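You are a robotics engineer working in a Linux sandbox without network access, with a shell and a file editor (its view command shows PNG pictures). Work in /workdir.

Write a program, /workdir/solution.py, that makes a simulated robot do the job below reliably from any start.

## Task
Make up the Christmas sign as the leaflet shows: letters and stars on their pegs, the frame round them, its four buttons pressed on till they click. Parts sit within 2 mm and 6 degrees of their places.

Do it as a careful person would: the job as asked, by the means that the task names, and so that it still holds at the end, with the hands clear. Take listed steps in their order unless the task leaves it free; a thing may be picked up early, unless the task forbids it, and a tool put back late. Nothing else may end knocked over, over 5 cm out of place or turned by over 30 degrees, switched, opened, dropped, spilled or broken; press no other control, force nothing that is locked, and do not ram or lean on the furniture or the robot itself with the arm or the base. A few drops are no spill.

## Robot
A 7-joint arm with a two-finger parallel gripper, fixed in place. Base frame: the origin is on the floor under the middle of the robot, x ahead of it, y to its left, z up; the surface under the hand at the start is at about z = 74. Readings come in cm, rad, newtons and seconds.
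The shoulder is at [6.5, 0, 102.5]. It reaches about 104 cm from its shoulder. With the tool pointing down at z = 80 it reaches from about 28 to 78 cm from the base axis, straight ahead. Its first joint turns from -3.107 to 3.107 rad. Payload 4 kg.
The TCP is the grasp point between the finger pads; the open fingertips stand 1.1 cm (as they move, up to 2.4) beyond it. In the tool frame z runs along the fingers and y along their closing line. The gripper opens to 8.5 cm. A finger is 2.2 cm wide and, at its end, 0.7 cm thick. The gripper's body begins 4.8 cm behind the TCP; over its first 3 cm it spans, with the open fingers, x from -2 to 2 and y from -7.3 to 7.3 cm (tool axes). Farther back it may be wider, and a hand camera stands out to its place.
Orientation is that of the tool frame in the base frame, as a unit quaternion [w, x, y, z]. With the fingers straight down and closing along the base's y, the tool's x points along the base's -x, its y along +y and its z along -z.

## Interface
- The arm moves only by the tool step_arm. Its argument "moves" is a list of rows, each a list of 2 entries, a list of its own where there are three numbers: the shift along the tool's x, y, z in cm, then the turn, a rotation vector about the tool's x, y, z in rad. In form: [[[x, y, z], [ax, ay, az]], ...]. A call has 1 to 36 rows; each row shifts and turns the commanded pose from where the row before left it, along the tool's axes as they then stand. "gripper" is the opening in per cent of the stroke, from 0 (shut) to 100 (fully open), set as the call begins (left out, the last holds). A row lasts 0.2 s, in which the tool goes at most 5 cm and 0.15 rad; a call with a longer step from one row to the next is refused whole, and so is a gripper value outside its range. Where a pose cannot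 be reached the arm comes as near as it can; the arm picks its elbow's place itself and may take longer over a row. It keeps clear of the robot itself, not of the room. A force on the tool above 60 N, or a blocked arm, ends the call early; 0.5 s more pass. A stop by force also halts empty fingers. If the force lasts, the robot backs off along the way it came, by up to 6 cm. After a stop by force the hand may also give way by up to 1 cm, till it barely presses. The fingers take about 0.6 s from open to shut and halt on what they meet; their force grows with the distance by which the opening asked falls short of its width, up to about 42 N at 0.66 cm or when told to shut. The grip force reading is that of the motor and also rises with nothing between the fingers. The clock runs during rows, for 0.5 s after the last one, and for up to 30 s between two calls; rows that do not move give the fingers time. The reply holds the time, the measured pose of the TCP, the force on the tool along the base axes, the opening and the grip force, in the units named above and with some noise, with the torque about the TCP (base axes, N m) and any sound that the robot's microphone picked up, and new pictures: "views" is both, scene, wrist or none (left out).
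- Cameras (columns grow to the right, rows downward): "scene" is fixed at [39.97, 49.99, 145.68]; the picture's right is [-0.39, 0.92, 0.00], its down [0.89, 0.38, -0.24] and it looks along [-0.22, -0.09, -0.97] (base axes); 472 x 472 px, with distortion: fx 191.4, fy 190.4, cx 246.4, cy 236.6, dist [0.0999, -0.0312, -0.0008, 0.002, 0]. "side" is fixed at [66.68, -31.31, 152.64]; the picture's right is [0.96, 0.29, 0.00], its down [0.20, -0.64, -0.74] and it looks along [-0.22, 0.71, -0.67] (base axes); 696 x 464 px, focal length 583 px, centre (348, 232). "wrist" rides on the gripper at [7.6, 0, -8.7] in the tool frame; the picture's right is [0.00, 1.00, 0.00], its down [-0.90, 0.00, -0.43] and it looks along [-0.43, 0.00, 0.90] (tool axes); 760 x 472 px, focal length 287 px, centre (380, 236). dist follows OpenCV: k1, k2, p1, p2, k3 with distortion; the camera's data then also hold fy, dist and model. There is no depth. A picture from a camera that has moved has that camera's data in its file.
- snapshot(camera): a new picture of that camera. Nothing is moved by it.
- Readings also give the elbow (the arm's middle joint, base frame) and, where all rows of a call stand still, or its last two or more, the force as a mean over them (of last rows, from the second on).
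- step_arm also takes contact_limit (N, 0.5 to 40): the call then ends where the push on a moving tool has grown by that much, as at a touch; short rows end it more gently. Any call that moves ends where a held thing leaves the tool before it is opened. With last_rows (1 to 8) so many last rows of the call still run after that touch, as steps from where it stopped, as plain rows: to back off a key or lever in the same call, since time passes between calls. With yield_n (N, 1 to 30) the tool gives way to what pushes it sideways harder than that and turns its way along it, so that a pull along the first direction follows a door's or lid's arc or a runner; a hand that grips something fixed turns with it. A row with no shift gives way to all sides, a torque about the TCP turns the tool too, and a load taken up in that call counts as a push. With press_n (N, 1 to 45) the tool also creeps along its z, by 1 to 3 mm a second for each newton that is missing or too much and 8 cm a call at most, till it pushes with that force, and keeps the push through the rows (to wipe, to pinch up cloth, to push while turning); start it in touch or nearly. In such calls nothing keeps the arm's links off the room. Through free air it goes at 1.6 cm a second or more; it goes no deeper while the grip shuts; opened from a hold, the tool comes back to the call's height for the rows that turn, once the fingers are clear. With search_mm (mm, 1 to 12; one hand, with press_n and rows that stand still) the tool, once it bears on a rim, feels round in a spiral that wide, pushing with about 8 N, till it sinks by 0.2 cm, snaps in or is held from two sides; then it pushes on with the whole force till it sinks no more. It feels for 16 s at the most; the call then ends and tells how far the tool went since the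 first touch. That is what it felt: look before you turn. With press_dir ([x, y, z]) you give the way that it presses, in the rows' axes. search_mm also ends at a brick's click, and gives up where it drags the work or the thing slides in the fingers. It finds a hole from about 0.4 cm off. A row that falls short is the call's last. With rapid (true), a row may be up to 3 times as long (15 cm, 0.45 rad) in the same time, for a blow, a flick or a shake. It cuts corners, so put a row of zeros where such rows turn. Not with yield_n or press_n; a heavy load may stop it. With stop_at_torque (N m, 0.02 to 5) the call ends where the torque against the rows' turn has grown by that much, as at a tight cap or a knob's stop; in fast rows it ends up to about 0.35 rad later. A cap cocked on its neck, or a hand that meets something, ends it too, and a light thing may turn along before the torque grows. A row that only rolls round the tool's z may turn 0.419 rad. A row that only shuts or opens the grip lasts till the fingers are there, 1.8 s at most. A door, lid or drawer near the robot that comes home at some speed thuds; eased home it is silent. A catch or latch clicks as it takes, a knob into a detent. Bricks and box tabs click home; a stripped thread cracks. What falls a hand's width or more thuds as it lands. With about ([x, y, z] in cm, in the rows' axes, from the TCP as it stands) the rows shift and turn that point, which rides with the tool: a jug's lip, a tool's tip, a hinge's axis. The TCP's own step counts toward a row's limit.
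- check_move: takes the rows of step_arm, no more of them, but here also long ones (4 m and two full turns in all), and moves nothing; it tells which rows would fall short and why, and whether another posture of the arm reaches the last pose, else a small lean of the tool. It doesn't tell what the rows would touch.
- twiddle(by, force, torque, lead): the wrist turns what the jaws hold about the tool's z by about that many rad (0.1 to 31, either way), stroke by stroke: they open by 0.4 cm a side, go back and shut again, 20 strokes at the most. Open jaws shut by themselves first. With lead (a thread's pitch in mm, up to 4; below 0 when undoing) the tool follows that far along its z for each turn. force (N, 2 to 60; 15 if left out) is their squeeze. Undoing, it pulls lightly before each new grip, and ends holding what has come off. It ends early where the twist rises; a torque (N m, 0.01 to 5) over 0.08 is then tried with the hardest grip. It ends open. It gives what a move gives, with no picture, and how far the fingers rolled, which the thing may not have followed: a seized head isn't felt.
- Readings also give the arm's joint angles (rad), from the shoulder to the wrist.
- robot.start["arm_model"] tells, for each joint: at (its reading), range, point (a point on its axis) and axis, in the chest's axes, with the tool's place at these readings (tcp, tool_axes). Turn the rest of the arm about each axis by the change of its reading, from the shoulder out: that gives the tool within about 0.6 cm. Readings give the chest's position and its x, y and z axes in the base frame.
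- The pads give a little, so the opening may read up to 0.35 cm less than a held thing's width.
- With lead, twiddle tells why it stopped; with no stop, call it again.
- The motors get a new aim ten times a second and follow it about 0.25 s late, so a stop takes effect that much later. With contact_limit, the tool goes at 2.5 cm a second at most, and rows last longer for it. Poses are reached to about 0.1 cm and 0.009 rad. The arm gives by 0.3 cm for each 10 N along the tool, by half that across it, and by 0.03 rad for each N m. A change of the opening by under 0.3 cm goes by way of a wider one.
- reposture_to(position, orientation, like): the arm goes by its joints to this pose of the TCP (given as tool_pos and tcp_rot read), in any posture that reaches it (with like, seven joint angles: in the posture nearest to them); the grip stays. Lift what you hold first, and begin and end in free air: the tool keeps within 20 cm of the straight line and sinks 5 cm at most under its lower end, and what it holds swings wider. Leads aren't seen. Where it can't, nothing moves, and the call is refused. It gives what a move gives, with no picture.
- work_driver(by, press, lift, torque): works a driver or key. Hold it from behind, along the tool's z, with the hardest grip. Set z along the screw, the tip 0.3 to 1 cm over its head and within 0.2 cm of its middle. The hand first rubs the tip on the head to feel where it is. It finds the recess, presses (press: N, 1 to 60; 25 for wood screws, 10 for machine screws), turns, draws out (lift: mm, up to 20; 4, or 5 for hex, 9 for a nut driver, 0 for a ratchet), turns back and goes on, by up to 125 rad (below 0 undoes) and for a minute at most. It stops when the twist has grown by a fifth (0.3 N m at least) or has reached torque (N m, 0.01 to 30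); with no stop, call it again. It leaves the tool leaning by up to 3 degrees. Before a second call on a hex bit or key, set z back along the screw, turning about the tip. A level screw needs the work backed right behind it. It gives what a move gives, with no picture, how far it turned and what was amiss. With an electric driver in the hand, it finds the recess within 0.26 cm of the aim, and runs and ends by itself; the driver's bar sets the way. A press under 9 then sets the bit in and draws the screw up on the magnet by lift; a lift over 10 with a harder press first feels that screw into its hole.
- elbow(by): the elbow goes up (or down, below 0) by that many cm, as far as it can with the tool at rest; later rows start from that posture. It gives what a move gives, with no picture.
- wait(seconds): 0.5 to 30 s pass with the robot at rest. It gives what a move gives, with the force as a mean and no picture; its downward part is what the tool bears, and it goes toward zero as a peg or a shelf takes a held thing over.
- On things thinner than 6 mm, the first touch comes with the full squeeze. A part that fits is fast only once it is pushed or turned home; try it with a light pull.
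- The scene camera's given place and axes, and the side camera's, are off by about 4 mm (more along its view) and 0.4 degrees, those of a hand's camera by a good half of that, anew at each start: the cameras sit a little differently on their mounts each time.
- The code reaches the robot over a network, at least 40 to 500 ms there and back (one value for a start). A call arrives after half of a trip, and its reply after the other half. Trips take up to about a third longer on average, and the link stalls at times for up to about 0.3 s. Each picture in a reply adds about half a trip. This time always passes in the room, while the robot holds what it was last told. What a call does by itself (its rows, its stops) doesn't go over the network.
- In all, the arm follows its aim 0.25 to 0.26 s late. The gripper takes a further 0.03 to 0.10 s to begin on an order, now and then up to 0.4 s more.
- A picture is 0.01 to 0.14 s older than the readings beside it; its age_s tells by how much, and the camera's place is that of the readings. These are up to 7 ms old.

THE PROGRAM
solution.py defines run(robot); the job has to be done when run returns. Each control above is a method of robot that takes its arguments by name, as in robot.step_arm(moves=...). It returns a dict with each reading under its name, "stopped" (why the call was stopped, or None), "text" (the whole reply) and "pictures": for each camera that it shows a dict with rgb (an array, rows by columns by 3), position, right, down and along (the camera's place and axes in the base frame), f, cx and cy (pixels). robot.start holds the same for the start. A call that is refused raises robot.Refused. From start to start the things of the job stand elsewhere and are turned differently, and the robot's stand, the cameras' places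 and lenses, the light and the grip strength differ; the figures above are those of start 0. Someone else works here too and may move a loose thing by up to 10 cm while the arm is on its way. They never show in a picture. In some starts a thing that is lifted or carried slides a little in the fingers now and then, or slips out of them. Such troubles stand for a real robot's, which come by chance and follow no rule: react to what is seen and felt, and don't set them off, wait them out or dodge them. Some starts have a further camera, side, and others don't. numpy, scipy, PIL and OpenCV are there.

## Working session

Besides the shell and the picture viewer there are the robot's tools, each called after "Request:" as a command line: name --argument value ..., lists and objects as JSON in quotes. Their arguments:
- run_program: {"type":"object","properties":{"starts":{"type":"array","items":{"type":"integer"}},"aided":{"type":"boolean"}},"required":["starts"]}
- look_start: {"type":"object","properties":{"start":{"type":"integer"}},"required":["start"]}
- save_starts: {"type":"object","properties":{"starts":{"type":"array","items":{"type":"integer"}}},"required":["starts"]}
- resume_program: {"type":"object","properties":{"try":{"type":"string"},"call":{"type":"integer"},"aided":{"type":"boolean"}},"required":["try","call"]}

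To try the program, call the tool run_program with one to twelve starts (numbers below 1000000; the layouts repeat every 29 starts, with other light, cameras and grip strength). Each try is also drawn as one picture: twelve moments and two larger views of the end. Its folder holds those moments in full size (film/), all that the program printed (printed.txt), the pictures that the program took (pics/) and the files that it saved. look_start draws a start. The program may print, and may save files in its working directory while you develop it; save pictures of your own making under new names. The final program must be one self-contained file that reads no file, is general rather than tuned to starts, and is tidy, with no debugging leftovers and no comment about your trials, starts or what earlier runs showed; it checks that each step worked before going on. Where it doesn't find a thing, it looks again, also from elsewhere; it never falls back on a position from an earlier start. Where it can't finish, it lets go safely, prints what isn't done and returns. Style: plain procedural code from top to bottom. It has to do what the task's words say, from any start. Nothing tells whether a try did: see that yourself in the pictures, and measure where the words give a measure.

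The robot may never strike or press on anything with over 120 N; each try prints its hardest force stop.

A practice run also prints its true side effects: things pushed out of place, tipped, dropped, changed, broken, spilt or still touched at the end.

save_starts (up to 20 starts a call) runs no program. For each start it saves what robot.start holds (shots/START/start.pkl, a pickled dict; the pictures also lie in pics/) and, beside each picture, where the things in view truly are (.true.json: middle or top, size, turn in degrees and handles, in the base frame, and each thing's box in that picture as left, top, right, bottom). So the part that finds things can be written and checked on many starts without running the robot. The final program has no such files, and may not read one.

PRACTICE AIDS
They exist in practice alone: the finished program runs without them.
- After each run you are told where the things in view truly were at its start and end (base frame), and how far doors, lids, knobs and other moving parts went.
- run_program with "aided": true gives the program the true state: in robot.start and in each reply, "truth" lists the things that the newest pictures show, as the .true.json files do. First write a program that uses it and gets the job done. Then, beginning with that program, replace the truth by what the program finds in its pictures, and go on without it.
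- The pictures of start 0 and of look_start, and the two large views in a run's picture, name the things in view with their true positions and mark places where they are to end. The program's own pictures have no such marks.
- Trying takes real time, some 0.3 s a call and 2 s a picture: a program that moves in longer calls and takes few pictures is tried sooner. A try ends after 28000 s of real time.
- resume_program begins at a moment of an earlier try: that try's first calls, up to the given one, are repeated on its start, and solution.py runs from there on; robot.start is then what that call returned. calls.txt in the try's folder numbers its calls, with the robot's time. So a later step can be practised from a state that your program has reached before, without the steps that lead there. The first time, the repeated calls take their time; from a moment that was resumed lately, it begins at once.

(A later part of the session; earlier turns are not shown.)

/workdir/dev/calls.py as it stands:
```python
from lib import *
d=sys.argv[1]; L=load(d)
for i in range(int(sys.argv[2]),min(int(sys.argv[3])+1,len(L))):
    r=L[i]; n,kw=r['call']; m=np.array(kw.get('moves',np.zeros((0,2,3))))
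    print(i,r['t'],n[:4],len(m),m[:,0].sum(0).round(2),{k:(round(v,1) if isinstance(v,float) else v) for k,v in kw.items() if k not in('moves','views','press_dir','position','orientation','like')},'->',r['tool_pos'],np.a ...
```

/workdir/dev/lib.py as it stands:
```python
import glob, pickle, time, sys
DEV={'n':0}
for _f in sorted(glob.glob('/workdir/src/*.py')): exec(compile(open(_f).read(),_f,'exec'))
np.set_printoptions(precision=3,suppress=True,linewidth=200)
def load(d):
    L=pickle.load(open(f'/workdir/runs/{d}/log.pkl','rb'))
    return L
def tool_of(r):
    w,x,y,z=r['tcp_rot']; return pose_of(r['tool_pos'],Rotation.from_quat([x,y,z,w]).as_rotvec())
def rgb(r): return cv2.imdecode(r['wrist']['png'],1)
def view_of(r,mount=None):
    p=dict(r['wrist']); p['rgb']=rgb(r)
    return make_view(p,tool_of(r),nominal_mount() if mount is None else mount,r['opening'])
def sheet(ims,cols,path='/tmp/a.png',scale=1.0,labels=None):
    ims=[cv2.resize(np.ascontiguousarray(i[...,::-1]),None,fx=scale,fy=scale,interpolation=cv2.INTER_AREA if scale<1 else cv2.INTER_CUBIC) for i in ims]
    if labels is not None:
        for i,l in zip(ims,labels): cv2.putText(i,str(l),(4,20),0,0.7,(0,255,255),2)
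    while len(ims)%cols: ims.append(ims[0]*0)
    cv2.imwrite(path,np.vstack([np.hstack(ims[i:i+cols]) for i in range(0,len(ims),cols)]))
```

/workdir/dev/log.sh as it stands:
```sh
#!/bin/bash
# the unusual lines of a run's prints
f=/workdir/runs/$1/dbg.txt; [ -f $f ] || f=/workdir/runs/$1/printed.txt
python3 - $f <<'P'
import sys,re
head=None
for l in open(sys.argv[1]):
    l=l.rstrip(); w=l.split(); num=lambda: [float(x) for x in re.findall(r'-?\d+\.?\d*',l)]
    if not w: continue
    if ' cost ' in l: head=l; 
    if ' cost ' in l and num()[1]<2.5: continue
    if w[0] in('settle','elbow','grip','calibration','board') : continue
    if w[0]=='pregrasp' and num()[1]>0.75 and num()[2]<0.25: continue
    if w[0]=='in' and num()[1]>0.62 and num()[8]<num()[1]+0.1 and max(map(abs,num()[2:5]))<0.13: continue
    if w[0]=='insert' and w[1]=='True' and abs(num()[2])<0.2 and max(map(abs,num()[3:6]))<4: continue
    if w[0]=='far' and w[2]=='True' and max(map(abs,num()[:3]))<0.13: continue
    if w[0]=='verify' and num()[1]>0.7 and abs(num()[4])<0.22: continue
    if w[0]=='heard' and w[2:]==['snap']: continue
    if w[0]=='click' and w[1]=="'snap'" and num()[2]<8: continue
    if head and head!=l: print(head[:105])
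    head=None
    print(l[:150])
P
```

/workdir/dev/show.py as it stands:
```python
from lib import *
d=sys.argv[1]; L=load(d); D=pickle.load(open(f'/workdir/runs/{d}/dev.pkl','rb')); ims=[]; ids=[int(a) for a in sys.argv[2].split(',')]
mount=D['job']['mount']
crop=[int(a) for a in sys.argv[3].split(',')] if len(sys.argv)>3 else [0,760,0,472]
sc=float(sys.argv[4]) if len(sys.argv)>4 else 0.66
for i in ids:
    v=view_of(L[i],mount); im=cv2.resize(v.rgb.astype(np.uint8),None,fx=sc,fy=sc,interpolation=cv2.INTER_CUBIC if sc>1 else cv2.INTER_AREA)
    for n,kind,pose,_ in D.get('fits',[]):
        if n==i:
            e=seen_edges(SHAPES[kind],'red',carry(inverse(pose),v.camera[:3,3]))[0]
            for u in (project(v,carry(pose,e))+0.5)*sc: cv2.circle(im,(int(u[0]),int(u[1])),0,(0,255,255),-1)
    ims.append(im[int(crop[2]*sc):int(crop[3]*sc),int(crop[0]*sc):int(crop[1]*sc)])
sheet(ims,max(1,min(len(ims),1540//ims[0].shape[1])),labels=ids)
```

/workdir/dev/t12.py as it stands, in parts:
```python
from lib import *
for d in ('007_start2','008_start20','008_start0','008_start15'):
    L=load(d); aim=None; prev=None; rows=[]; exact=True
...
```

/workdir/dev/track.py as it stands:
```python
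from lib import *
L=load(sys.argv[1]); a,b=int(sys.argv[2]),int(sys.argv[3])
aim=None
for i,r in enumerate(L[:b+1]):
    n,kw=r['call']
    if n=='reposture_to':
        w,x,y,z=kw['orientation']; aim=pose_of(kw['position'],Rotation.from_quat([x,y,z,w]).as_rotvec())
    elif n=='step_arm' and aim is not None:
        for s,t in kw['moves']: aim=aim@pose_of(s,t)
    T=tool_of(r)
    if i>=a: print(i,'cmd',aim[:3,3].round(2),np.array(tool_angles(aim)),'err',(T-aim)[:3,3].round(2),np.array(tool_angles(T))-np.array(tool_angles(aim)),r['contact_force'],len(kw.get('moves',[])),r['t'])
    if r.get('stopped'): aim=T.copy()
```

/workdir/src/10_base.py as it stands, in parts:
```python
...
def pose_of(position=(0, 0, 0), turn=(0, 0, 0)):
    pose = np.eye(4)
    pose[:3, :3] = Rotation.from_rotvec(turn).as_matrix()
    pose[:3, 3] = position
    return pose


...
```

```bash
cd /workdir && cat runs/008_start12/printed.txt | tail -20; cat runs/008_start12/calls.txt | head; dev/log.sh 008_start20; dev/log.sh 008_start0
```

```text
Traceback (most recent call last):
  File "solution.py", line 1464, in f
    r = getattr(robot, name)(**kw)
Refused: it found no way there; nothing moved
real 1 cpu 1
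1 1.2 s step_arm
survey 6 missing [] loose 16 leaflet True clutter 26833
red H t 98.6 cost 0.5 grip [1.4 0.  2.4] [ 3.14 -0.    0.  ] [ 0.4  0.8  0.5  0.8 -0.4  1.3  0.2]
   insert True [-0.11 -0.03  0.26] [ 0.5 -0.1 -0.3] [ 0.   -0.02  0.01] 5.0
green H t 177.1 cost 0.6 grip [ 0.  -1.4  2.5] [-1.57 -0.    0.  ] [ 0.7  0.8  0.4  1.5 -0.4  0.9 -1. ]
   stop 55 stopped in row 8: the force on the tool changed by as much as was asked; the commanded pos False [ 0.1 -0.1 -0.1]
   insert False [ 0.05 -0.25  0.9 ] [ 0.1 -0.1 -0.1] [ 0.02 -0.02 -0.02] 4.21
green H: the part didn't go down on its pegs
   in hand 57 0.77 [-0.01  0.04  0.06] [0.012 0.002 0.008] | free 0.9 [-0.01  0.05  0.07] [0.05  0.007 0.01 ]
green O t 218.1 cost 0.5 grip [0.  0.  2.4] [ 3.14 -0.    0.  ] [ 0.6  0.8  0.   1.5 -0.   0.8  0.2]
   stop 72 stopped in row 9: the force on the tool changed by as much as was asked; the commanded pos False [-1.6 -0.3  0.6]
   insert False [0.23 0.17 0.95] [-1.6 -0.3  0.6] [ 0.01  0.02 -0.02] 4.91
green O: the part didn't go down on its pegs
yellow star t 314.6 cost 0.1 grip [ 0.2 -0.3  2.5] [ 0.63 -0.    0.  ] [ 0.8  0.9  0.4  1.2 -0.4  1.1 -1.
   stop 108 stopped in row 9: the force on the tool changed by as much as was asked; the commanded pos False [ 0.4 -0.1  1.1]
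   insert False [-0.17  0.14  1.  ] [ 0.4 -0.1  1.1] [ 0.01  0.   -0.01] 4.16
yellow star: the part didn't go down on its pegs
yellow star t 352.9 cost 0.1 grip [0.3 0.1 2.5] [-1.26 -0.    0.  ] [ 0.5  1.   0.1  1.1 -0.1  1.1  0. ]
   stop 124 stopped in row 8: the force on the tool changed by as much as was asked; the commanded pos False [-0.2  0.5 -0.4]
   insert False [ 0.19 -0.08  1.  ] [-0.2  0.5 -0.4] [-0.01  0.05  0.01] 4.18
yellow star: the part didn't go down on its pegs
brown long strip t 430.6 cost 0.8 grip [-5.8  0.   2.7] [ 3.14 -0.    0.  ] [ 0.6  0.7 -0.3  1.7  0.5  0.
   insert True [-0.03  0.04  0.2 ] [-1.6 -0.9  6.5] [-0.03  0.04 -0.02] 1.78
brown short strip t 468.7 cost 0.2 grip [0.8 0.  2.7] [ 0. -0.  0.] [ 0.7  1.1  0.4  0.8 -0.4  1.3 -1.2]
   insert True [-0.09 -0.04  0.21] [ 0.1 -0.4  1.4] [ 0.03 -0.11  0.01] 1.77
brown short strip t 501.3 cost 3.8 grip [0.  0.  2.7] [ 0. -0.  0.] [ 0.4  0.9  0.   1.1 -0.   1.1  0.4]
   far end True [ 0.01 -0.14 -0.05] [-0.5 -2.6  2.6]
red button t 534.4 cost 0.1 grip [0.  0.  2.8] [ 1.18 -0.    0.  ] [ 0.8  0.8  0.1  1.4 -0.1  0.9 -0. ]
   in hand 192 0.6 [ 0.01 -0.02  0.  ] [ 0.     0.    -0.004] | free 0.72 [ 0.   -0.01 -0.05] [ 0.07  -0.023 -0.034]
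   in hand 193 0.57 [-0.   -0.01 -0.  ] [-0.    -0.    -0.007] | free 0.6 [-0.06 -0.13 -0.1 ] [-0.123  0.049 -0.022]
red button t 629.2 cost 0.5 grip [0.  0.  2.8] [ 0.39 -0.    0.  ] [ 0.3  1.1 -0.3  0.7  0.3  1.4  1.8]
   verify 232 0.35 [ 0.06  0.01 -0.3 ] [ 0.023 -0.038  0.004]
   verify 232 0.58 [ 0.03 -0.   -0.13] [-0.02   0.013 -0.001]
   verify 232 0.8 [-0.01  0.06 -0.28] [-0.016 -0.004 -0.   ]
   verify 232 0.0 [-0.  0.  0.] [0. 0. 0.]
DONE 13
real 934 cpu 91
survey 6 missing [] loose 16 leaflet True clutter 24499
red H t 94.0 cost 0.5 grip [-1.4  0.   2.4] [ 0. -0.  0.] [ 1.2  0.9  0.2  0.6 -0.2  1.4  0.1]
   stop 24 stopped in row 9: the held thing left the tool; the commanded pose is now the measured one False [-2.4  2.9  0. ]
red H: the part slipped out of the fingers
   found 26 0 [60.6 21.6 74. ] 0.0 0.97
red H t 123.2 cost 0.8 grip [1.4 0.  2.4] [ 0. -0.  0.] [ 0.8  0.5  0.3  1.7 -0.2  0.7  0.2]
   resync 32 0.7571137222732206 0.007419529063036518
red O t 147.4 cost 2.8 grip [0.  0.  2.4] [ 0. -0.  0.] [ 1.1  1.1  0.6  0.8 -0.6  1.3 -1.6]
   in hand 43 0.98 [-0.14 -0.01  0.04] [0.    0.003 0.003] | free 0.96 [-0.12 -0.01  0.08] [0.    0.002 0.003]
green O t 201.5 cost 0.9 grip [-0.5  0.   2.6] [ 3.14 -0.3   0.  ] [ 0.7  1.  -0.2  1.   0.2  1.2 -0.2]
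   resync 62 0.7551216453039046 0.01139082717412742
   in hand 68 0.49 [ 0.09  0.   -0.06] [-0.002  0.017  0.005] | free 0.96 [ 0.    0.   -0.03] [-0.006  0.063  0.004]
   stop 72 stopped in row 10: the force on the tool changed by as much as was asked; the commanded po False [-0.4 -0.9 -0.3]
   insert False [0.05 0.02 0.9 ] [-0.4 -0.9 -0.3] [0.   0.01 0.  ] 4.95
green O: the part didn't go down on its pegs
white H t 240.2 cost 0.5 grip [1.4 0.  2.4] [ 0. -0.  0.] [ 0.7  1.1 -0.3  0.8  0.7  1.4  1.1]
   resync 84 0.7374892001258699 0.015924663684666593
white O t 266.6 cost 10.7 grip [-0.6  0.   2.6] [0.  0.6 0. ] [ 0.6  1.  -0.6  1.2  0.5  1.1  1. ]
   resync 94 1.0488476351774276 0.013347141919342078
   resync 100 0.8463562372430743 0.010254375868899076
   in hand 100 0.47 [ 0.07 -0.02 -0.03] [-0.    -0.     0.007] | free 0.47 [ 0.03 -0.02 -0.08] [-0.     0.033  0.007]
yellow star t 296.9 cost 0.3 grip [-0.2  0.3  2.6] [0.   0.12 0.  ] [ 0.   1.2 -1.   1.2  0.4  1.   1.4]
   resync 109 0.7466507139667744 0.009440095655900932
   verify 119 0.59 [-0.03  0.04 -0.16] [-0.009  0.04  -0.016]
yellow star t 324.6 cost 0.5 grip [-0.2 -0.5  2.7] [0.63 0.24 0.  ] [ 1.3  0.9  0.6  1.3 -0.5  1.  -0.3]
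   in hand 127 0.34 [ 0.21  0.15 -0.02] [-0.002  0.001  0.058] | free 0.91 [ 0.22  0.19 -0.18] [-0.011  0.048  0.109]
   stop 131 stopped in row 10: the force on the tool changed by as much as was asked; the commanded po False [-1.2 -0.4  0.4]
   insert False [0.04 0.04 0.85] [-1.2 -0.4  0.4] [ 0.01  0.   -0.04] 4.12
yellow star: the part didn't go down on its pegs
   verify 138 0.48 [-0.05 -0.12 -0.3 ] [-0.077  0.016 -0.01 ]
brown long strip t 401.6 cost 0.8 grip [5.8 0.  2.7] [ 0. -0.  0.] [ 0.7  1.2  0.1  0.5 -0.2  1.4 -1.5]
   far end True [-0.3  -0.25  0.05] [-0.5  0.3  2.6]
brown long strip: the strip's end missed its post
   far end True [-0.14 -0.18 -0.02] [ 1.9 -2.9  0.1]
brown long strip: the strip's end missed its post
   found 176 0 [52.3 13.9 74. ] 0.0 0.95
brown short strip t 490.7 cost 0.2 grip [0.  0.  2.7] [ 0. -0.  0.] [ 0.6  0.9 -0.5  1.4  0.5  1.   0.9]
   stop 201 stopped in row 10: the force on the tool changed by as much as was asked; the commanded po False [ 0.1  0.1 -0.9]
   insert False [0.16 0.12 0.6 ] [ 0.1  0.1 -0.9] [-0.02  0.   -0.01] 1.8
brown short strip: the part didn't go down on its pegs
   stop 208 stopped in row 12: the force on the tool changed by as much as was asked; the commanded po False [ 0.1 -0.3  0. ]
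   insert False [0.17 0.02 0.6 ] [ 0.1 -0.3  0. ] [ 0.04  0.05 -0.05] 1.8
brown short strip: the part didn't go down on its pegs
   found 214 0 [15.9 55.3 74. ] 0.0 0.95
brown short strip t 542.6 cost 0.3 grip [0.  0.  2.7] [ 3.14 -0.    0.  ] [ 1.1  0.3 -0.4  1.8  0.2  0.8 
   insert True [-0.16 -0.04  0.36] [-0.5 -0.4  4.3] [ 0.12 -0.28  0.16] 1.83
   verify 228 0.82 [-0.1   0.02  0.36] [-0.025 -0.04  -0.002]
   verify 229 0.64 [-0.03  0.05  0.2 ] [ 0.02  -0.067 -0.01 ]
brown short strip: the part doesn't sit in its place
   found 230 0 [41.2 55.6 76.4] 0.05 0.81
brown short strip t 578.7 cost 0.9 grip [0.  0.  2.7] [ 0. -0.  0.] [ 0.9  0.5 -0.2  1.5  0.2  0.9 -0.1]
   pregrasp 231 0.79 [0.292 0.093]
   in hand 236 0.71 [-0.04 -0.03 -0.07] [-0.     0.003  0.004] | free 0.82 [ 0.   -0.02 -0.32] [-0.005 -0.01   0.004]
red button t 669.3 cost 0.4 grip [0.  0.  2.8] [ 1.57 -0.    0.  ] [ 1.   1.2  0.3  0.5 -0.4  1.4 -2.1]
   in hand 277 0.8 [ 0.02 -0.01  0.  ] [ 0.     0.    -0.016] | free 0.9 [0.02 0.04 0.01] [ 0.078 -0.008  0.111]
red button t 726.1 cost 0.0 grip [0.  0.  2.8] [ 0.79 -0.    0.  ] [ 1.1  0.8  0.1  1.3 -0.1  1.  -0.7]
   verify 310 0.68 [-0.04  0.01 -0.08] [-0.001  0.021  0.012]
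   verify 310 0.35 [ 0.   -0.04 -0.46] [-0.028  0.003  0.005]
   verify 310 0.6 [ 0.08 -0.02 -0.01] [-0.031 -0.001  0.002]
   verify 310 0.0 [0. 0. 0.] [0. 0. 0.]
DONE 13
real 1157 cpu 121
```

```bash
cd /workdir && ls shots | head -40; ls shots/5 shots/5/pics; python3 - <<'P'
import cv2,glob,numpy as np
fs=[f for s in (1,3,4,6,8,13,16,17,18,21,22,23) for f in glob.glob(f'/workdir/shots/{s}/pics/*side.png')]
print(fs)
ims=[cv2.imread(f) for f in fs[:4]]
cv2.imwrite('/tmp/a.png',np.vstack([np.hstack(ims[:2]),np.hstack(ims[2:4])]))
P
```

```text
0
1
10
11
12
13
14
15
16
17
18
19
2
20
21
22
23
24
25
26
27
28
3
4
5
6
7
8
9
shots/5:
pics
start.pkl

shots/5/pics:
000_scene.json
000_scene.png
000_scene.true.json
000_side.json
000_side.png
000_side.true.json
000_wrist.json
000_wrist.png
000_wrist.true.json
['/workdir/shots/1/pics/000_side.png', '/workdir/shots/3/pics/000_side.png', '/workdir/shots/4/pics/000_side.png', '/workdir/shots/6/pics/000_side.png', '/workdir/shots/8/pics/000_side.png', '/workdir/shots/13/pics/000_side.png', '/workdir/shots/16/pics/000_side.png', '/workdir/shots/17/pics/000_side.png', '/workdir/shots/18/pics/000_side.png', '/workdir/shots/21/pics/000_side.png', '/workdir/shots/22/pics/000_side.png', '/workdir/shots/23/pics/000_side.png']
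```

View /tmp/a.png

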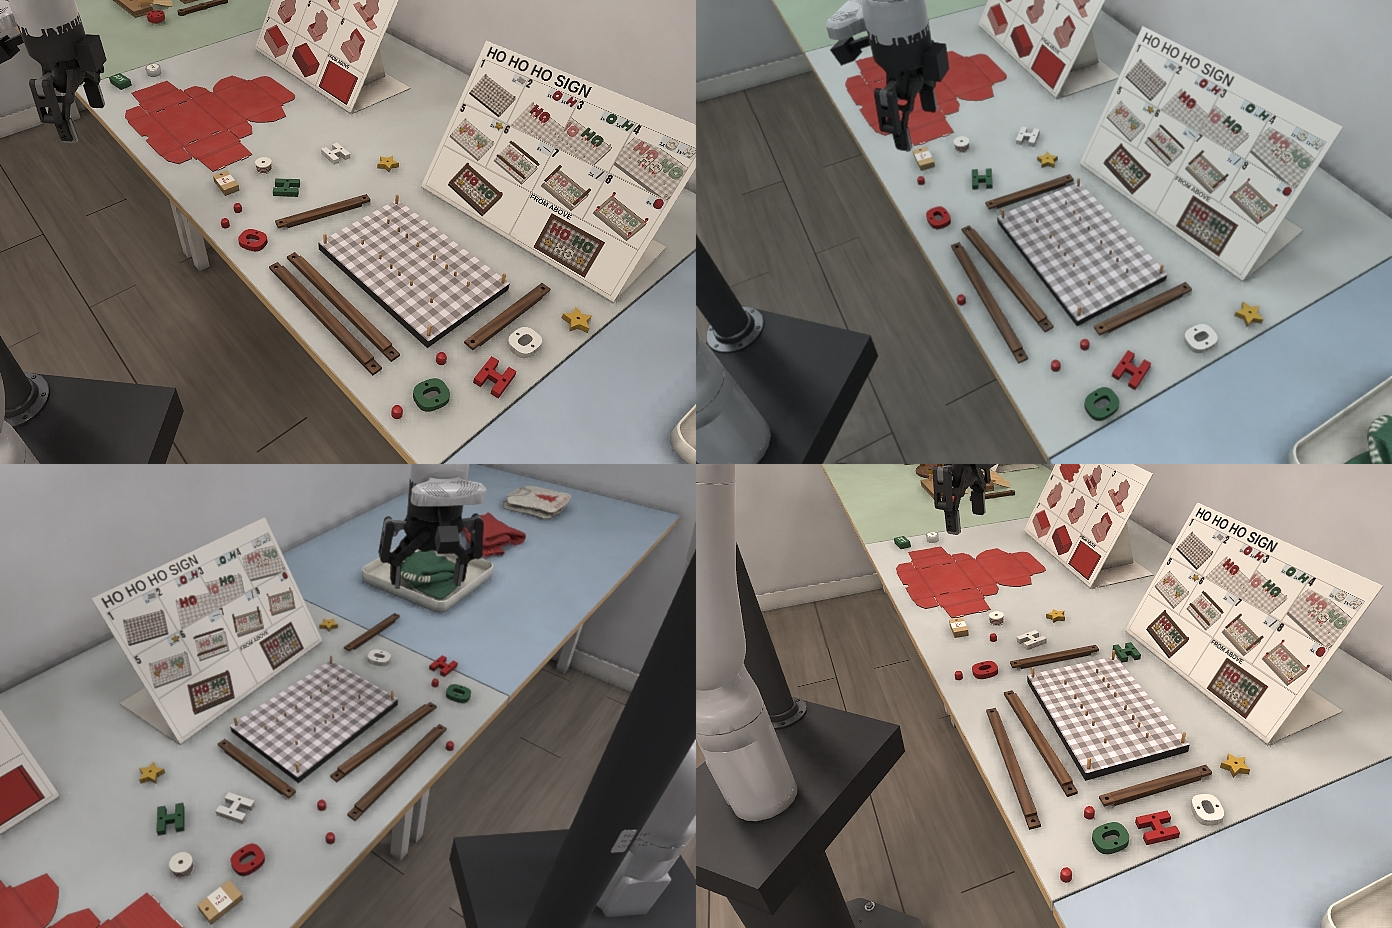

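```bash
cd /workdir/dev && python3 calls.py 008_start0 20 26 60; python3 calls.py 008_start15 104 112 60; python3 - <<'P'
from lib import *
for d,i in (('008_start0',24),('008_start15',109),('008_start15',161)):
    L=load(d); T=tool_of(L[i-1]); 
    print(d,L[i]['text'][:400])
    for k,(s,t) in enumerate(L[i]['call'][1]['moves']):
        T=T@pose_of(s,t); print(k+1,T[:3,3].round(1),end='; ')
    print()
P
```

```text
20 110.9 step 5 [ 0.22 -0.06  1.43] {'contact_limit': 8} -> [62.82, 15.4, 78.41] [ 0.911 -0.002  0.001] F [0.2, 0.1, 0.1] 5.69   
21 113.1 step 8 [0.   0.   2.06] {'contact_limit': 6} -> [62.9, 15.54, 76.4] [ 0.913 -0.002  0.001] F [0.5, 0.2, 0.6] 5.69   
22 114.5 step 3 [0. 0. 0.] {'gripper': 0.0} -> [62.95, 15.55, 76.41] [ 0.913 -0.001 -0.002] F [-0.5, -0.6, 2.6] 4.98   
23 115.6 step 3 [ 0.   0.  -2.5] {} -> [62.82, 15.51, 78.78] [ 0.913 -0.     0.   ] F [0.5, -0.4, -0.6] 4.98   
24 118.0 step 17 [ 37.37 -16.56  -1.06] {} -> [57.84, 36.76, 82.34] [1.625 0.003 0.006] F [-2.4, 2.9, 0.0] 0.02  stopped in row 9: the held thing left the tool; the commande PIC
25 119.2 step 3 [ 0.01 -0.02 -3.  ] {} -> [58.23, 36.25, 85.42] [ 1.616 -0.001  0.001] F [-0.2, -0.5, -0.2] 0.02   
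26 123.2 step 14 [-4.96 -4.89 -8.19] {'gripper': 100.0} -> [50.99, 32.46, 92.74] [ 0.633  0.303 -0.011] F [-0.1, 0.4, 0.0] 8.54   PIC
104 299.3 step 4 [-1.    0.04  0.89] {'contact_limit': 8} -> [65.98, -65.28, 78.81] [-1.278  0.7    0.01 ] F [0.1, 0.1, 0.7] 4.84   
105 300.6 step 3 [-0.01  0.04  0.18] {'contact_limit': 8} -> [65.92, -65.44, 78.66] [-1.277  0.7    0.006] F [0.2, -0.5, 0.3] 4.84   
106 303.0 step 8 [-1.29  0.    1.53] {'contact_limit': 6} -> [65.91, -65.51, 76.61] [-1.276  0.698  0.008] F [0.0, 0.0, -0.8] 4.84   
107 304.5 step 3 [0. 0. 0.] {'gripper': 0.0} -> [65.95, -65.48, 76.69] [-1.275  0.7    0.008] F [0.0, -1.0, -0.5] 4.01   
108 305.8 step 3 [ 1.61  0.   -1.91] {} -> [66.05, -65.4, 79.23] [-1.278  0.7    0.01 ] F [-0.2, -0.1, -0.4] 4.01   
109 309.4 step 19 [-29.52  12.23 -26.16] {} -> [27.99, -51.63, 83.06] [-0.22   0.699 -0.029] F [-3.6, -0.7, -0.2] 0.0  stopped in row 14: the held thing left the tool; the command PIC
110 310.8 step 3 [ 1.93  0.07 -2.29] {} -> [28.23, -51.5, 85.91] [-0.225  0.7   -0.016] F [0.1, -0.8, -0.2] 0.0   
111 314.4 elbo 0 [0. 0. 0.] {'by': 20} -> [28.25, -51.51, 85.92] [-0.222  0.702 -0.017] F [0.1, 0.2, 0.0] 0.0   
112 318.5 step 14 [-3.04 -4.5  -8.29] {'gripper': 100.0} -> [25.26, -43.65, 91.75] [-1.152  0.295  0.01 ] F [0.5, -0.1, -0.3] 8.49   PIC
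008_start0 t: 118.0
tool_pos: [57.84, 36.76, 82.34]
tcp_rot: [-0.003, 0.688, 0.726, -0.001]
contact_force: [-2.4, 2.9, 0.0]
torque: [-0.32, -0.22, 0.0]
opening: 0.02
grip_force: 33.7
joint angles: [0.639, 0.977, 0.065, 1.011, -0.063, 1.161, 1.049]
elbow: [34.24, 20.33, 126.02]
joints allow a turn about the tool's z of: [4.538, -2.443]
chest position: [0.0, 0.01, 102.49]
chest axes: [[1.0, 0.0002, 0.0002], [-
1 [62.8 15.5 82.3]; 2 [62.6 18.8 82.3]; 3 [62.1 22.  82.3]; 4 [61.5 25.3 82.3]; 5 [60.7 28.6 82.3]; 6 [59.7 31.9 82.3]; 7 [58.5 35.1 82.3]; 8 [57.1 38.3 82.3]; 9 [55.5 41.5 82.3]; 10 [53.7 44.5 82.3]; 11 [51.8 47.6 82.3]; 12 [49.6 50.5 82.3]; 13 [47.3 53.3 82.3]; 14 [47.3 53.3 79.8]; 15 [47.3 53.3 79.8]; 16 [47.3 53.3 79.8]; 17 [47.3 53.3 79.8]; 
008_start15 t: 309.4
tool_pos: [27.99, -51.63, 83.06]
tcp_rot: [0.051, 0.933, -0.108, 0.339]
contact_force: [-3.6, -0.7, -0.2]
torque: [0.14, -0.33, 0.14]
opening: 0.0
grip_force: 30.9
joint angles: [-2.091, 1.054, -1.0, 1.766, 0.417, 0.389, 0.944]
elbow: [-12.83, -31.27, 123.58]
joints allow a turn about the tool's z of: [5.411, -2.793]
chest position: [-0.03, 0.0, 102.48]
chest axes: [[1.0, -0.0003, 0.0003]
1 [ 66.  -65.4  82.7]; 2 [ 62.3 -65.   82.7]; 3 [ 58.6 -64.4  82.7]; 4 [ 55.  -63.7  82.6]; 5 [ 51.4 -62.8  82.6]; 6 [ 48.  -61.8  82.6]; 7 [ 44.7 -60.6  82.6]; 8 [ 41.5 -59.2  82.6]; 9 [ 38.4 -57.8  82.5]; 10 [ 35.4 -56.2  82.5]; 11 [ 32.5 -54.5  82.5]; 12 [ 29.8 -52.7  82.5]; 13 [ 27.1 -50.7  82.5]; 14 [ 24.7 -48.7  82.5]; 15 [ 22.3 -46.6  82.5]; 16 [ 22.3 -46.6  80. ]; 17 [ 22.3 -46.6  80. ]; 18 [ 22.3 -46.6  80. ]; 19 [ 22.3 -46.6  80. ]; 
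008_start15 t: 437.6
tool_pos: [37.53, -51.21, 82.56]
tcp_rot: [-0.008, 0.993, 0.008, 0.121]
contact_force: [-3.5, -1.1, 0.6]
torque: [0.07, -0.24, 0.0]
opening: 0.0
grip_force: 27.8
joint angles: [-1.34, 0.881, -0.389, 1.332, 0.098, 0.873, 1.056]
elbow: [12.69, -31.32, 129.33]
joints allow a turn about the tool's z of: [4.887, -2.618]
chest position: [-0.01, 0.0, 102.48]
chest axes: [[1.0, -0.0002, 0.0002], 
1 [ 36.7 -36.3  82.7]; 2 [ 37.3 -39.8  82.7]; 3 [ 37.7 -43.5  82.7]; 4 [ 37.8 -47.2  82.7]; 5 [ 37.7 -50.9  82.7]; 6 [ 37.4 -54.8  82.7]; 7 [ 36.9 -58.6  82.7]; 8 [ 36.9 -58.6  81.3]; 9 [ 36.9 -58.6  81.3]; 10 [ 36.9 -58.6  81.3]; 11 [ 36.9 -58.6  81.3]; 
```

```bash
cd /workdir/dev && python3 - <<'P'
from lib import *
import collections
c=collections.Counter()
import re
for d in ('007_start2','008_start0','008_start15','008_start20'):
    for r in load(d):
        if r.get('stopped'): c[re.sub(r'\d+','N',r['stopped'])]+=1
        t=r['text'].split('\n')
        for l in t:
            if not re.match(r'(t|tool_pos|tcp_rot|contact_force|torque|opening|grip_force|joint angles|elbow|chest position|chest axes|joints allow a turn about the tool.s z of):',l): c['TEXT '+re.sub(r'-?\d+\.?\d*','N',l)[:230]]+=1
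for k,v in c.most_common(30): print(v,k)
P
python3 track.py 008_start20 52 60;  python3 calls.py 008_start0 197 228 20 | cut -c1-170
```

```text
753 TEXT mean force: [N, N, N]
26 TEXT out of reach, approached as far as the arm can: row N
13 stopped in row N: the force on the tool changed by as much as was asked; the commanded pose now lies on the row's line, as far along as the tool got
13 TEXT stopped in row N: the force on the tool changed by as much as was asked; the commanded pose now lies on the row's line, as far along as the tool got
12 TEXT heard: snap
3 stopped in row N: the held thing left the tool; the commanded pose is now the measured one
3 TEXT stopped in row N: the held thing left the tool; the commanded pose is now the measured one
1 TEXT heard: pop
52 cmd [49.44 32.44 79.63] [ 0.781 -0.002  0.   ] err [-0.09  0.23  0.06] [0.003 0.001 0.004] [-0.9, 0.2, 0.2] 3 198.7
53 cmd [49.51 32.39 79.53] [ 0.781 -0.002  0.   ] err [-0.08  0.14  0.13] [0.003 0.001 0.004] [1.7, -0.6, -0.9] 3 200.3
54 cmd [49.51 32.45 79.49] [ 0.781 -0.002  0.   ] err [-0.08  0.08  0.04] [0.003 0.001 0.004] [1.3, -0.1, 0.5] 3 201.9
55 cmd [49.51 32.45 78.25] [ 0.781 -0.002  0.   ] err [-0.04 -0.08  0.94] [0.003 0.001 0.004] [0.1, -0.1, -0.1] 10 204.5
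56 cmd [49.48 32.36 82.19] [ 0.784 -0.     0.004] err [0.04 0.13 0.08] [0. 0. 0.] [0.0, -0.3, -0.5] 3 206.2
57 cmd [49.42 32.62 80.  ] [ 0.784 -0.     0.004] err [0.06 0.   0.06] [0. 0. 0.] [0.2, -0.6, 0.8] 6 208.4
58 cmd [49.31 32.58 79.52] [0.774 0.05  0.011] err [0.02 0.05 0.01] [ 0.001 -0.007 -0.   ] [-0.3, -0.8, -0.2] 3 211.1
59 cmd [49.31 32.59 78.28] [0.774 0.05  0.011] err [-0.01  0.   -0.05] [ 0.001 -0.005 -0.003] [2.1, -2.4, 0.7] 10 214.0
60 cmd [49.31 32.59 78.28] [0.774 0.05  0.011] err [-0.11  0.08 -0.05] [ 0.001 -0.001  0.004] [0.1, 0.3, -1.0] 3 216.1
197 505.8 step 3 [0.01 0.27 0.14] {'contact_limit': 8} -> [41.0, 55.43, 80.61] [ 0.675 -0.032 -0.001] F [-0.3, -0.7, -0.4] 1.8   
198 507.0 step 3 [-0.   -0.06  0.1 ] {'contact_limit': 8} -> [41.07, 55.46, 80.48] [ 0.675 -0.032 -0.001] F [0.1, -0.4, -0.4] 1.8   
199 508.2 step 3 [-0.06 -0.05 -0.02] {'contact_limit': 8} -> [41.07, 55.46, 80.48] [ 0.675 -0.032 -0.001] F [0.0, -1.0, 0.0] 1.8   
200 510.1 step 7 [0.03 0.   0.85] {'contact_limit': 4} -> [40.98, 55.43, 79.61] [ 0.675 -0.032 -0.001] F [-0.9, -0.5, -0.5] 1.8   
201 512.7 step 10 [0.02 0.   1.23] {'contact_limit': 10} -> [41.06, 55.49, 78.98] [ 0.673  0.008 -0.003] F [0.1, 0.1, -0.9] 1.8  stopped in row 10: t 
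202 513.9 step 3 [ 0.02 -0.   -3.  ] {} -> [40.97, 55.49, 81.86] [ 0.674  0.006 -0.002] F [0.7, 0.5, 0.6] 1.8   
203 515.7 step 6 [-0.2  -0.01  1.4 ] {} -> [40.93, 55.27, 80.49] [ 0.674  0.006 -0.002] F [-0.8, 0.2, -1.3] 1.8   PIC
204 517.7 step 3 [ 0.34 -0.11 -0.09] {'contact_limit': 8} -> [41.1, 55.75, 80.56] [ 0.664 -0.042 -0.007] F [-1.0, 0.7, -0.9] 1.8   
205 518.9 step 3 [-0.09  0.06 -0.04] {'contact_limit': 8} -> [41.06, 55.6, 80.67] [ 0.664 -0.042 -0.007] F [0.8, -0.1, -1.2] 1.8   
206 520.9 step 7 [0.03 0.   0.85] {'contact_limit': 4} -> [41.06, 55.6, 79.83] [ 0.664 -0.042 -0.007] F [-0.1, 0.5, -0.2] 1.8   
207 521.8 step 2 [ 0.02  0.13 -0.  ] {} -> [41.08, 55.55, 79.91] [ 0.669 -0.04  -0.005] F [0.0, 0.3, 0.2] 1.8   
208 524.9 step 12 [0.03 0.   1.53] {'contact_limit': 10} -> [41.2, 55.51, 78.98] [ 0.666  0.006 -0.008] F [0.1, -0.3, 0.0] 1.8  stopped in row 12: t 
209 526.0 step 3 [ 0.02 -0.   -3.  ] {} -> [41.16, 55.56, 81.99] [ 0.668  0.006 -0.008] F [0.0, -0.1, -1.2] 1.8   
210 532.9 step 13 [-13.08 -21.77   2.32] {} -> [15.8, 54.87, 79.37] [ 1.559 -0.004 -0.001] F [0.0, -0.2, -0.5] 1.8   PIC
211 537.0 step 17 [-0.02  0.    3.1 ] {'contact_limit': 4} -> [15.87, 55.27, 76.59] [ 1.559  0.004 -0.001] F [0.3, 1.0, 2.0] 1.8   
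212 538.4 step 3 [0. 0. 0.] {'gripper': 29.4} -> [15.88, 55.24, 76.47] [ 1.559 -0.003 -0.006] F [0.4, 0.4, -0.2] 2.47   
213 540.0 step 5 [ 0.02 -0.   -3.  ] {} -> [15.84, 55.03, 79.33] [ 1.559 -0.003 -0.006] F [0.4, 1.2, 0.2] 2.47   PIC
214 542.6 step 10 [ -6.01  -0.87 -20.33] {'gripper': 100.0} -> [14.11, 47.07, 98.99] [ 1.39   0.288 -0.005] F [-0.2, -0.3, 0.0] 8.52   PIC
215 550.0 step 23 [39.27 38.49 23.97] {'gripper': 29.4} -> [67.06, 26.17, 80.36] [-0.681  0.01  -0.003] F [-0.1, 0.4, 1.2] 2.51   PIC
216 551.8 step 5 [ 0.19 -0.19  1.71] {'contact_limit': 8} -> [67.37, 26.22, 78.69] [-0.681  0.01  -0.003] F [-0.6, 0.2, -0.2] 2.51   
217 553.9 step 8 [0.   0.   2.04] {'contact_limit': 6} -> [67.35, 26.2, 76.68] [-0.681  0.01  -0.003] F [0.3, -0.9, 0.1] 2.51   
218 555.3 step 3 [0. 0. 0.] {'gripper': 0.0} -> [67.37, 26.19, 76.78] [-0.681  0.01  -0.003] F [0.3, -0.3, 0.3] 1.83   
219 556.5 step 3 [ 0.   0.  -2.5] {} -> [67.48, 26.19, 79.35] [-0.681  0.01  -0.003] F [-0.2, -0.4, -0.1] 1.83   
220 560.5 step 17 [-27.8  -27.51  -1.88] {} -> [41.2, 55.79, 80.87] [ 0.668  0.    -0.011] F [-0.6, -0.2, 0.2] 1.83   PIC
221 562.2 step 3 [-0.18  0.2   0.1 ] {'contact_limit': 8} -> [41.18, 55.59, 80.78] [ 0.658  0.054 -0.01 ] F [0.0, 0.1, -1.4] 1.83   
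222 563.3 step 3 [-0.04  0.1  -0.01] {'contact_limit': 8} -> [41.15, 55.33, 80.73] [ 0.658  0.054 -0.01 ] F [-0.9, -0.5, -0.7] 1.83   
223 564.5 step 3 [ 0.1  -0.06 -0.03] {'contact_limit': 8} -> [41.23, 55.47, 80.74] [ 0.658  0.054 -0.01 ] F [0.1, 0.8, -0.3] 1.83   
224 566.5 step 7 [-0.04  0.    0.85] {'contact_limit': 4} -> [41.23, 55.48, 79.9] [ 0.658  0.054 -0.01 ] F [0.6, 1.7, 0.0] 1.83   
225 567.4 step 2 [ 0.01 -0.16  0.  ] {} -> [41.17, 55.55, 79.91] [ 0.663  0.053 -0.012] F [0.4, -0.4, 1.0] 1.83   
226 570.0 step 10 [-0.04  0.    1.34] {'contact_limit': 10} -> [41.14, 55.57, 78.93] [ 0.664  0.016 -0.008] F [-0.5, -0.4, 4.3] 1.83   
227 571.8 step 3 [0. 0. 0.] {'gripper': 29.8} -> [41.12, 55.57, 78.9] [ 0.664  0.019 -0.007] F [0.0, 0.0, 0.2] 2.55   
228 573.4 step 5 [ 0.02 -0.   -3.  ] {} -> [41.11, 55.64, 81.69] [ 0.664  0.011 -0.006] F [0.1, -0.3, 0.4] 2.55   PIC
```

```bash
cd /workdir/dev && python3 show.py 008_start15 152,156,163,165 0,760,0,472 1.0; python3 track.py 008_start15 151 155; grep -n -B2 -A6 "stop 154" ../runs/008_start15/printed.txt
```

```text
151 cmd [ 22.44 -46.49  81.27] [-1.257 -0.004  0.011] err [ 0.13 -0.1   0.01] [ 0.002 -0.005 -0.005] [0.3, -0.4, 0.1] 5 410.4
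152 cmd [ 35.25 -31.24  80.57] [-0.102  0.249  0.008] err [ 0.11  0.01 -0.07] [-0.002 -0.004  0.   ] [0.1, -0.1, 1.1] 15 418.0
153 cmd [ 35.23 -31.23  78.93] [-0.101  0.249  0.008] err [ 0.02 -0.08  0.03] [-0.003 -0.004  0.   ] [0.4, -1.1, 0.1] 5 420.0
154 cmd [ 35.25 -31.22  76.82] [-0.101  0.249  0.008] err [ 0.09 -0.14  0.96] [-0.003 -0.004  0.   ] [0.5, 0.7, -0.2] 9 421.9
155 cmd [ 35.32 -31.38  80.78] [-0.104  0.245  0.009] err [-0.05  0.1   0.06] [0. 0. 0.] [0.4, 0.6, 0.1] 3 423.2
155-   pregrasp 152 1.0 [0.068 0.001]
156-   settle 0.079 -0.11
157:   stop 154 stopped in row 6: the force on the tool changed by as much as was asked; the commanded pos False [ 0.5  0.7 -0.2]
158-brown long strip: a finger met something beside the part
159-brown long strip t 423.2 cost 1.1 grip [5.3 0.  2.8] [0.   0.24 0.  ] [-1.2  0.6 -0.4  2.1  0.   0.4  0.8]
160-   pregrasp 156 1.0 [0.062 0.001]
161-   settle 0.037 -0.04
162-   grip 1.83 1.8 39.0 [ 0.7  1.5 -0.4] [0.18  0.006]
163-   stop 161 stopped in row 7: the held thing left the tool; the commanded pose is now the measured one False [-3.5 -1.1  0.6]
```

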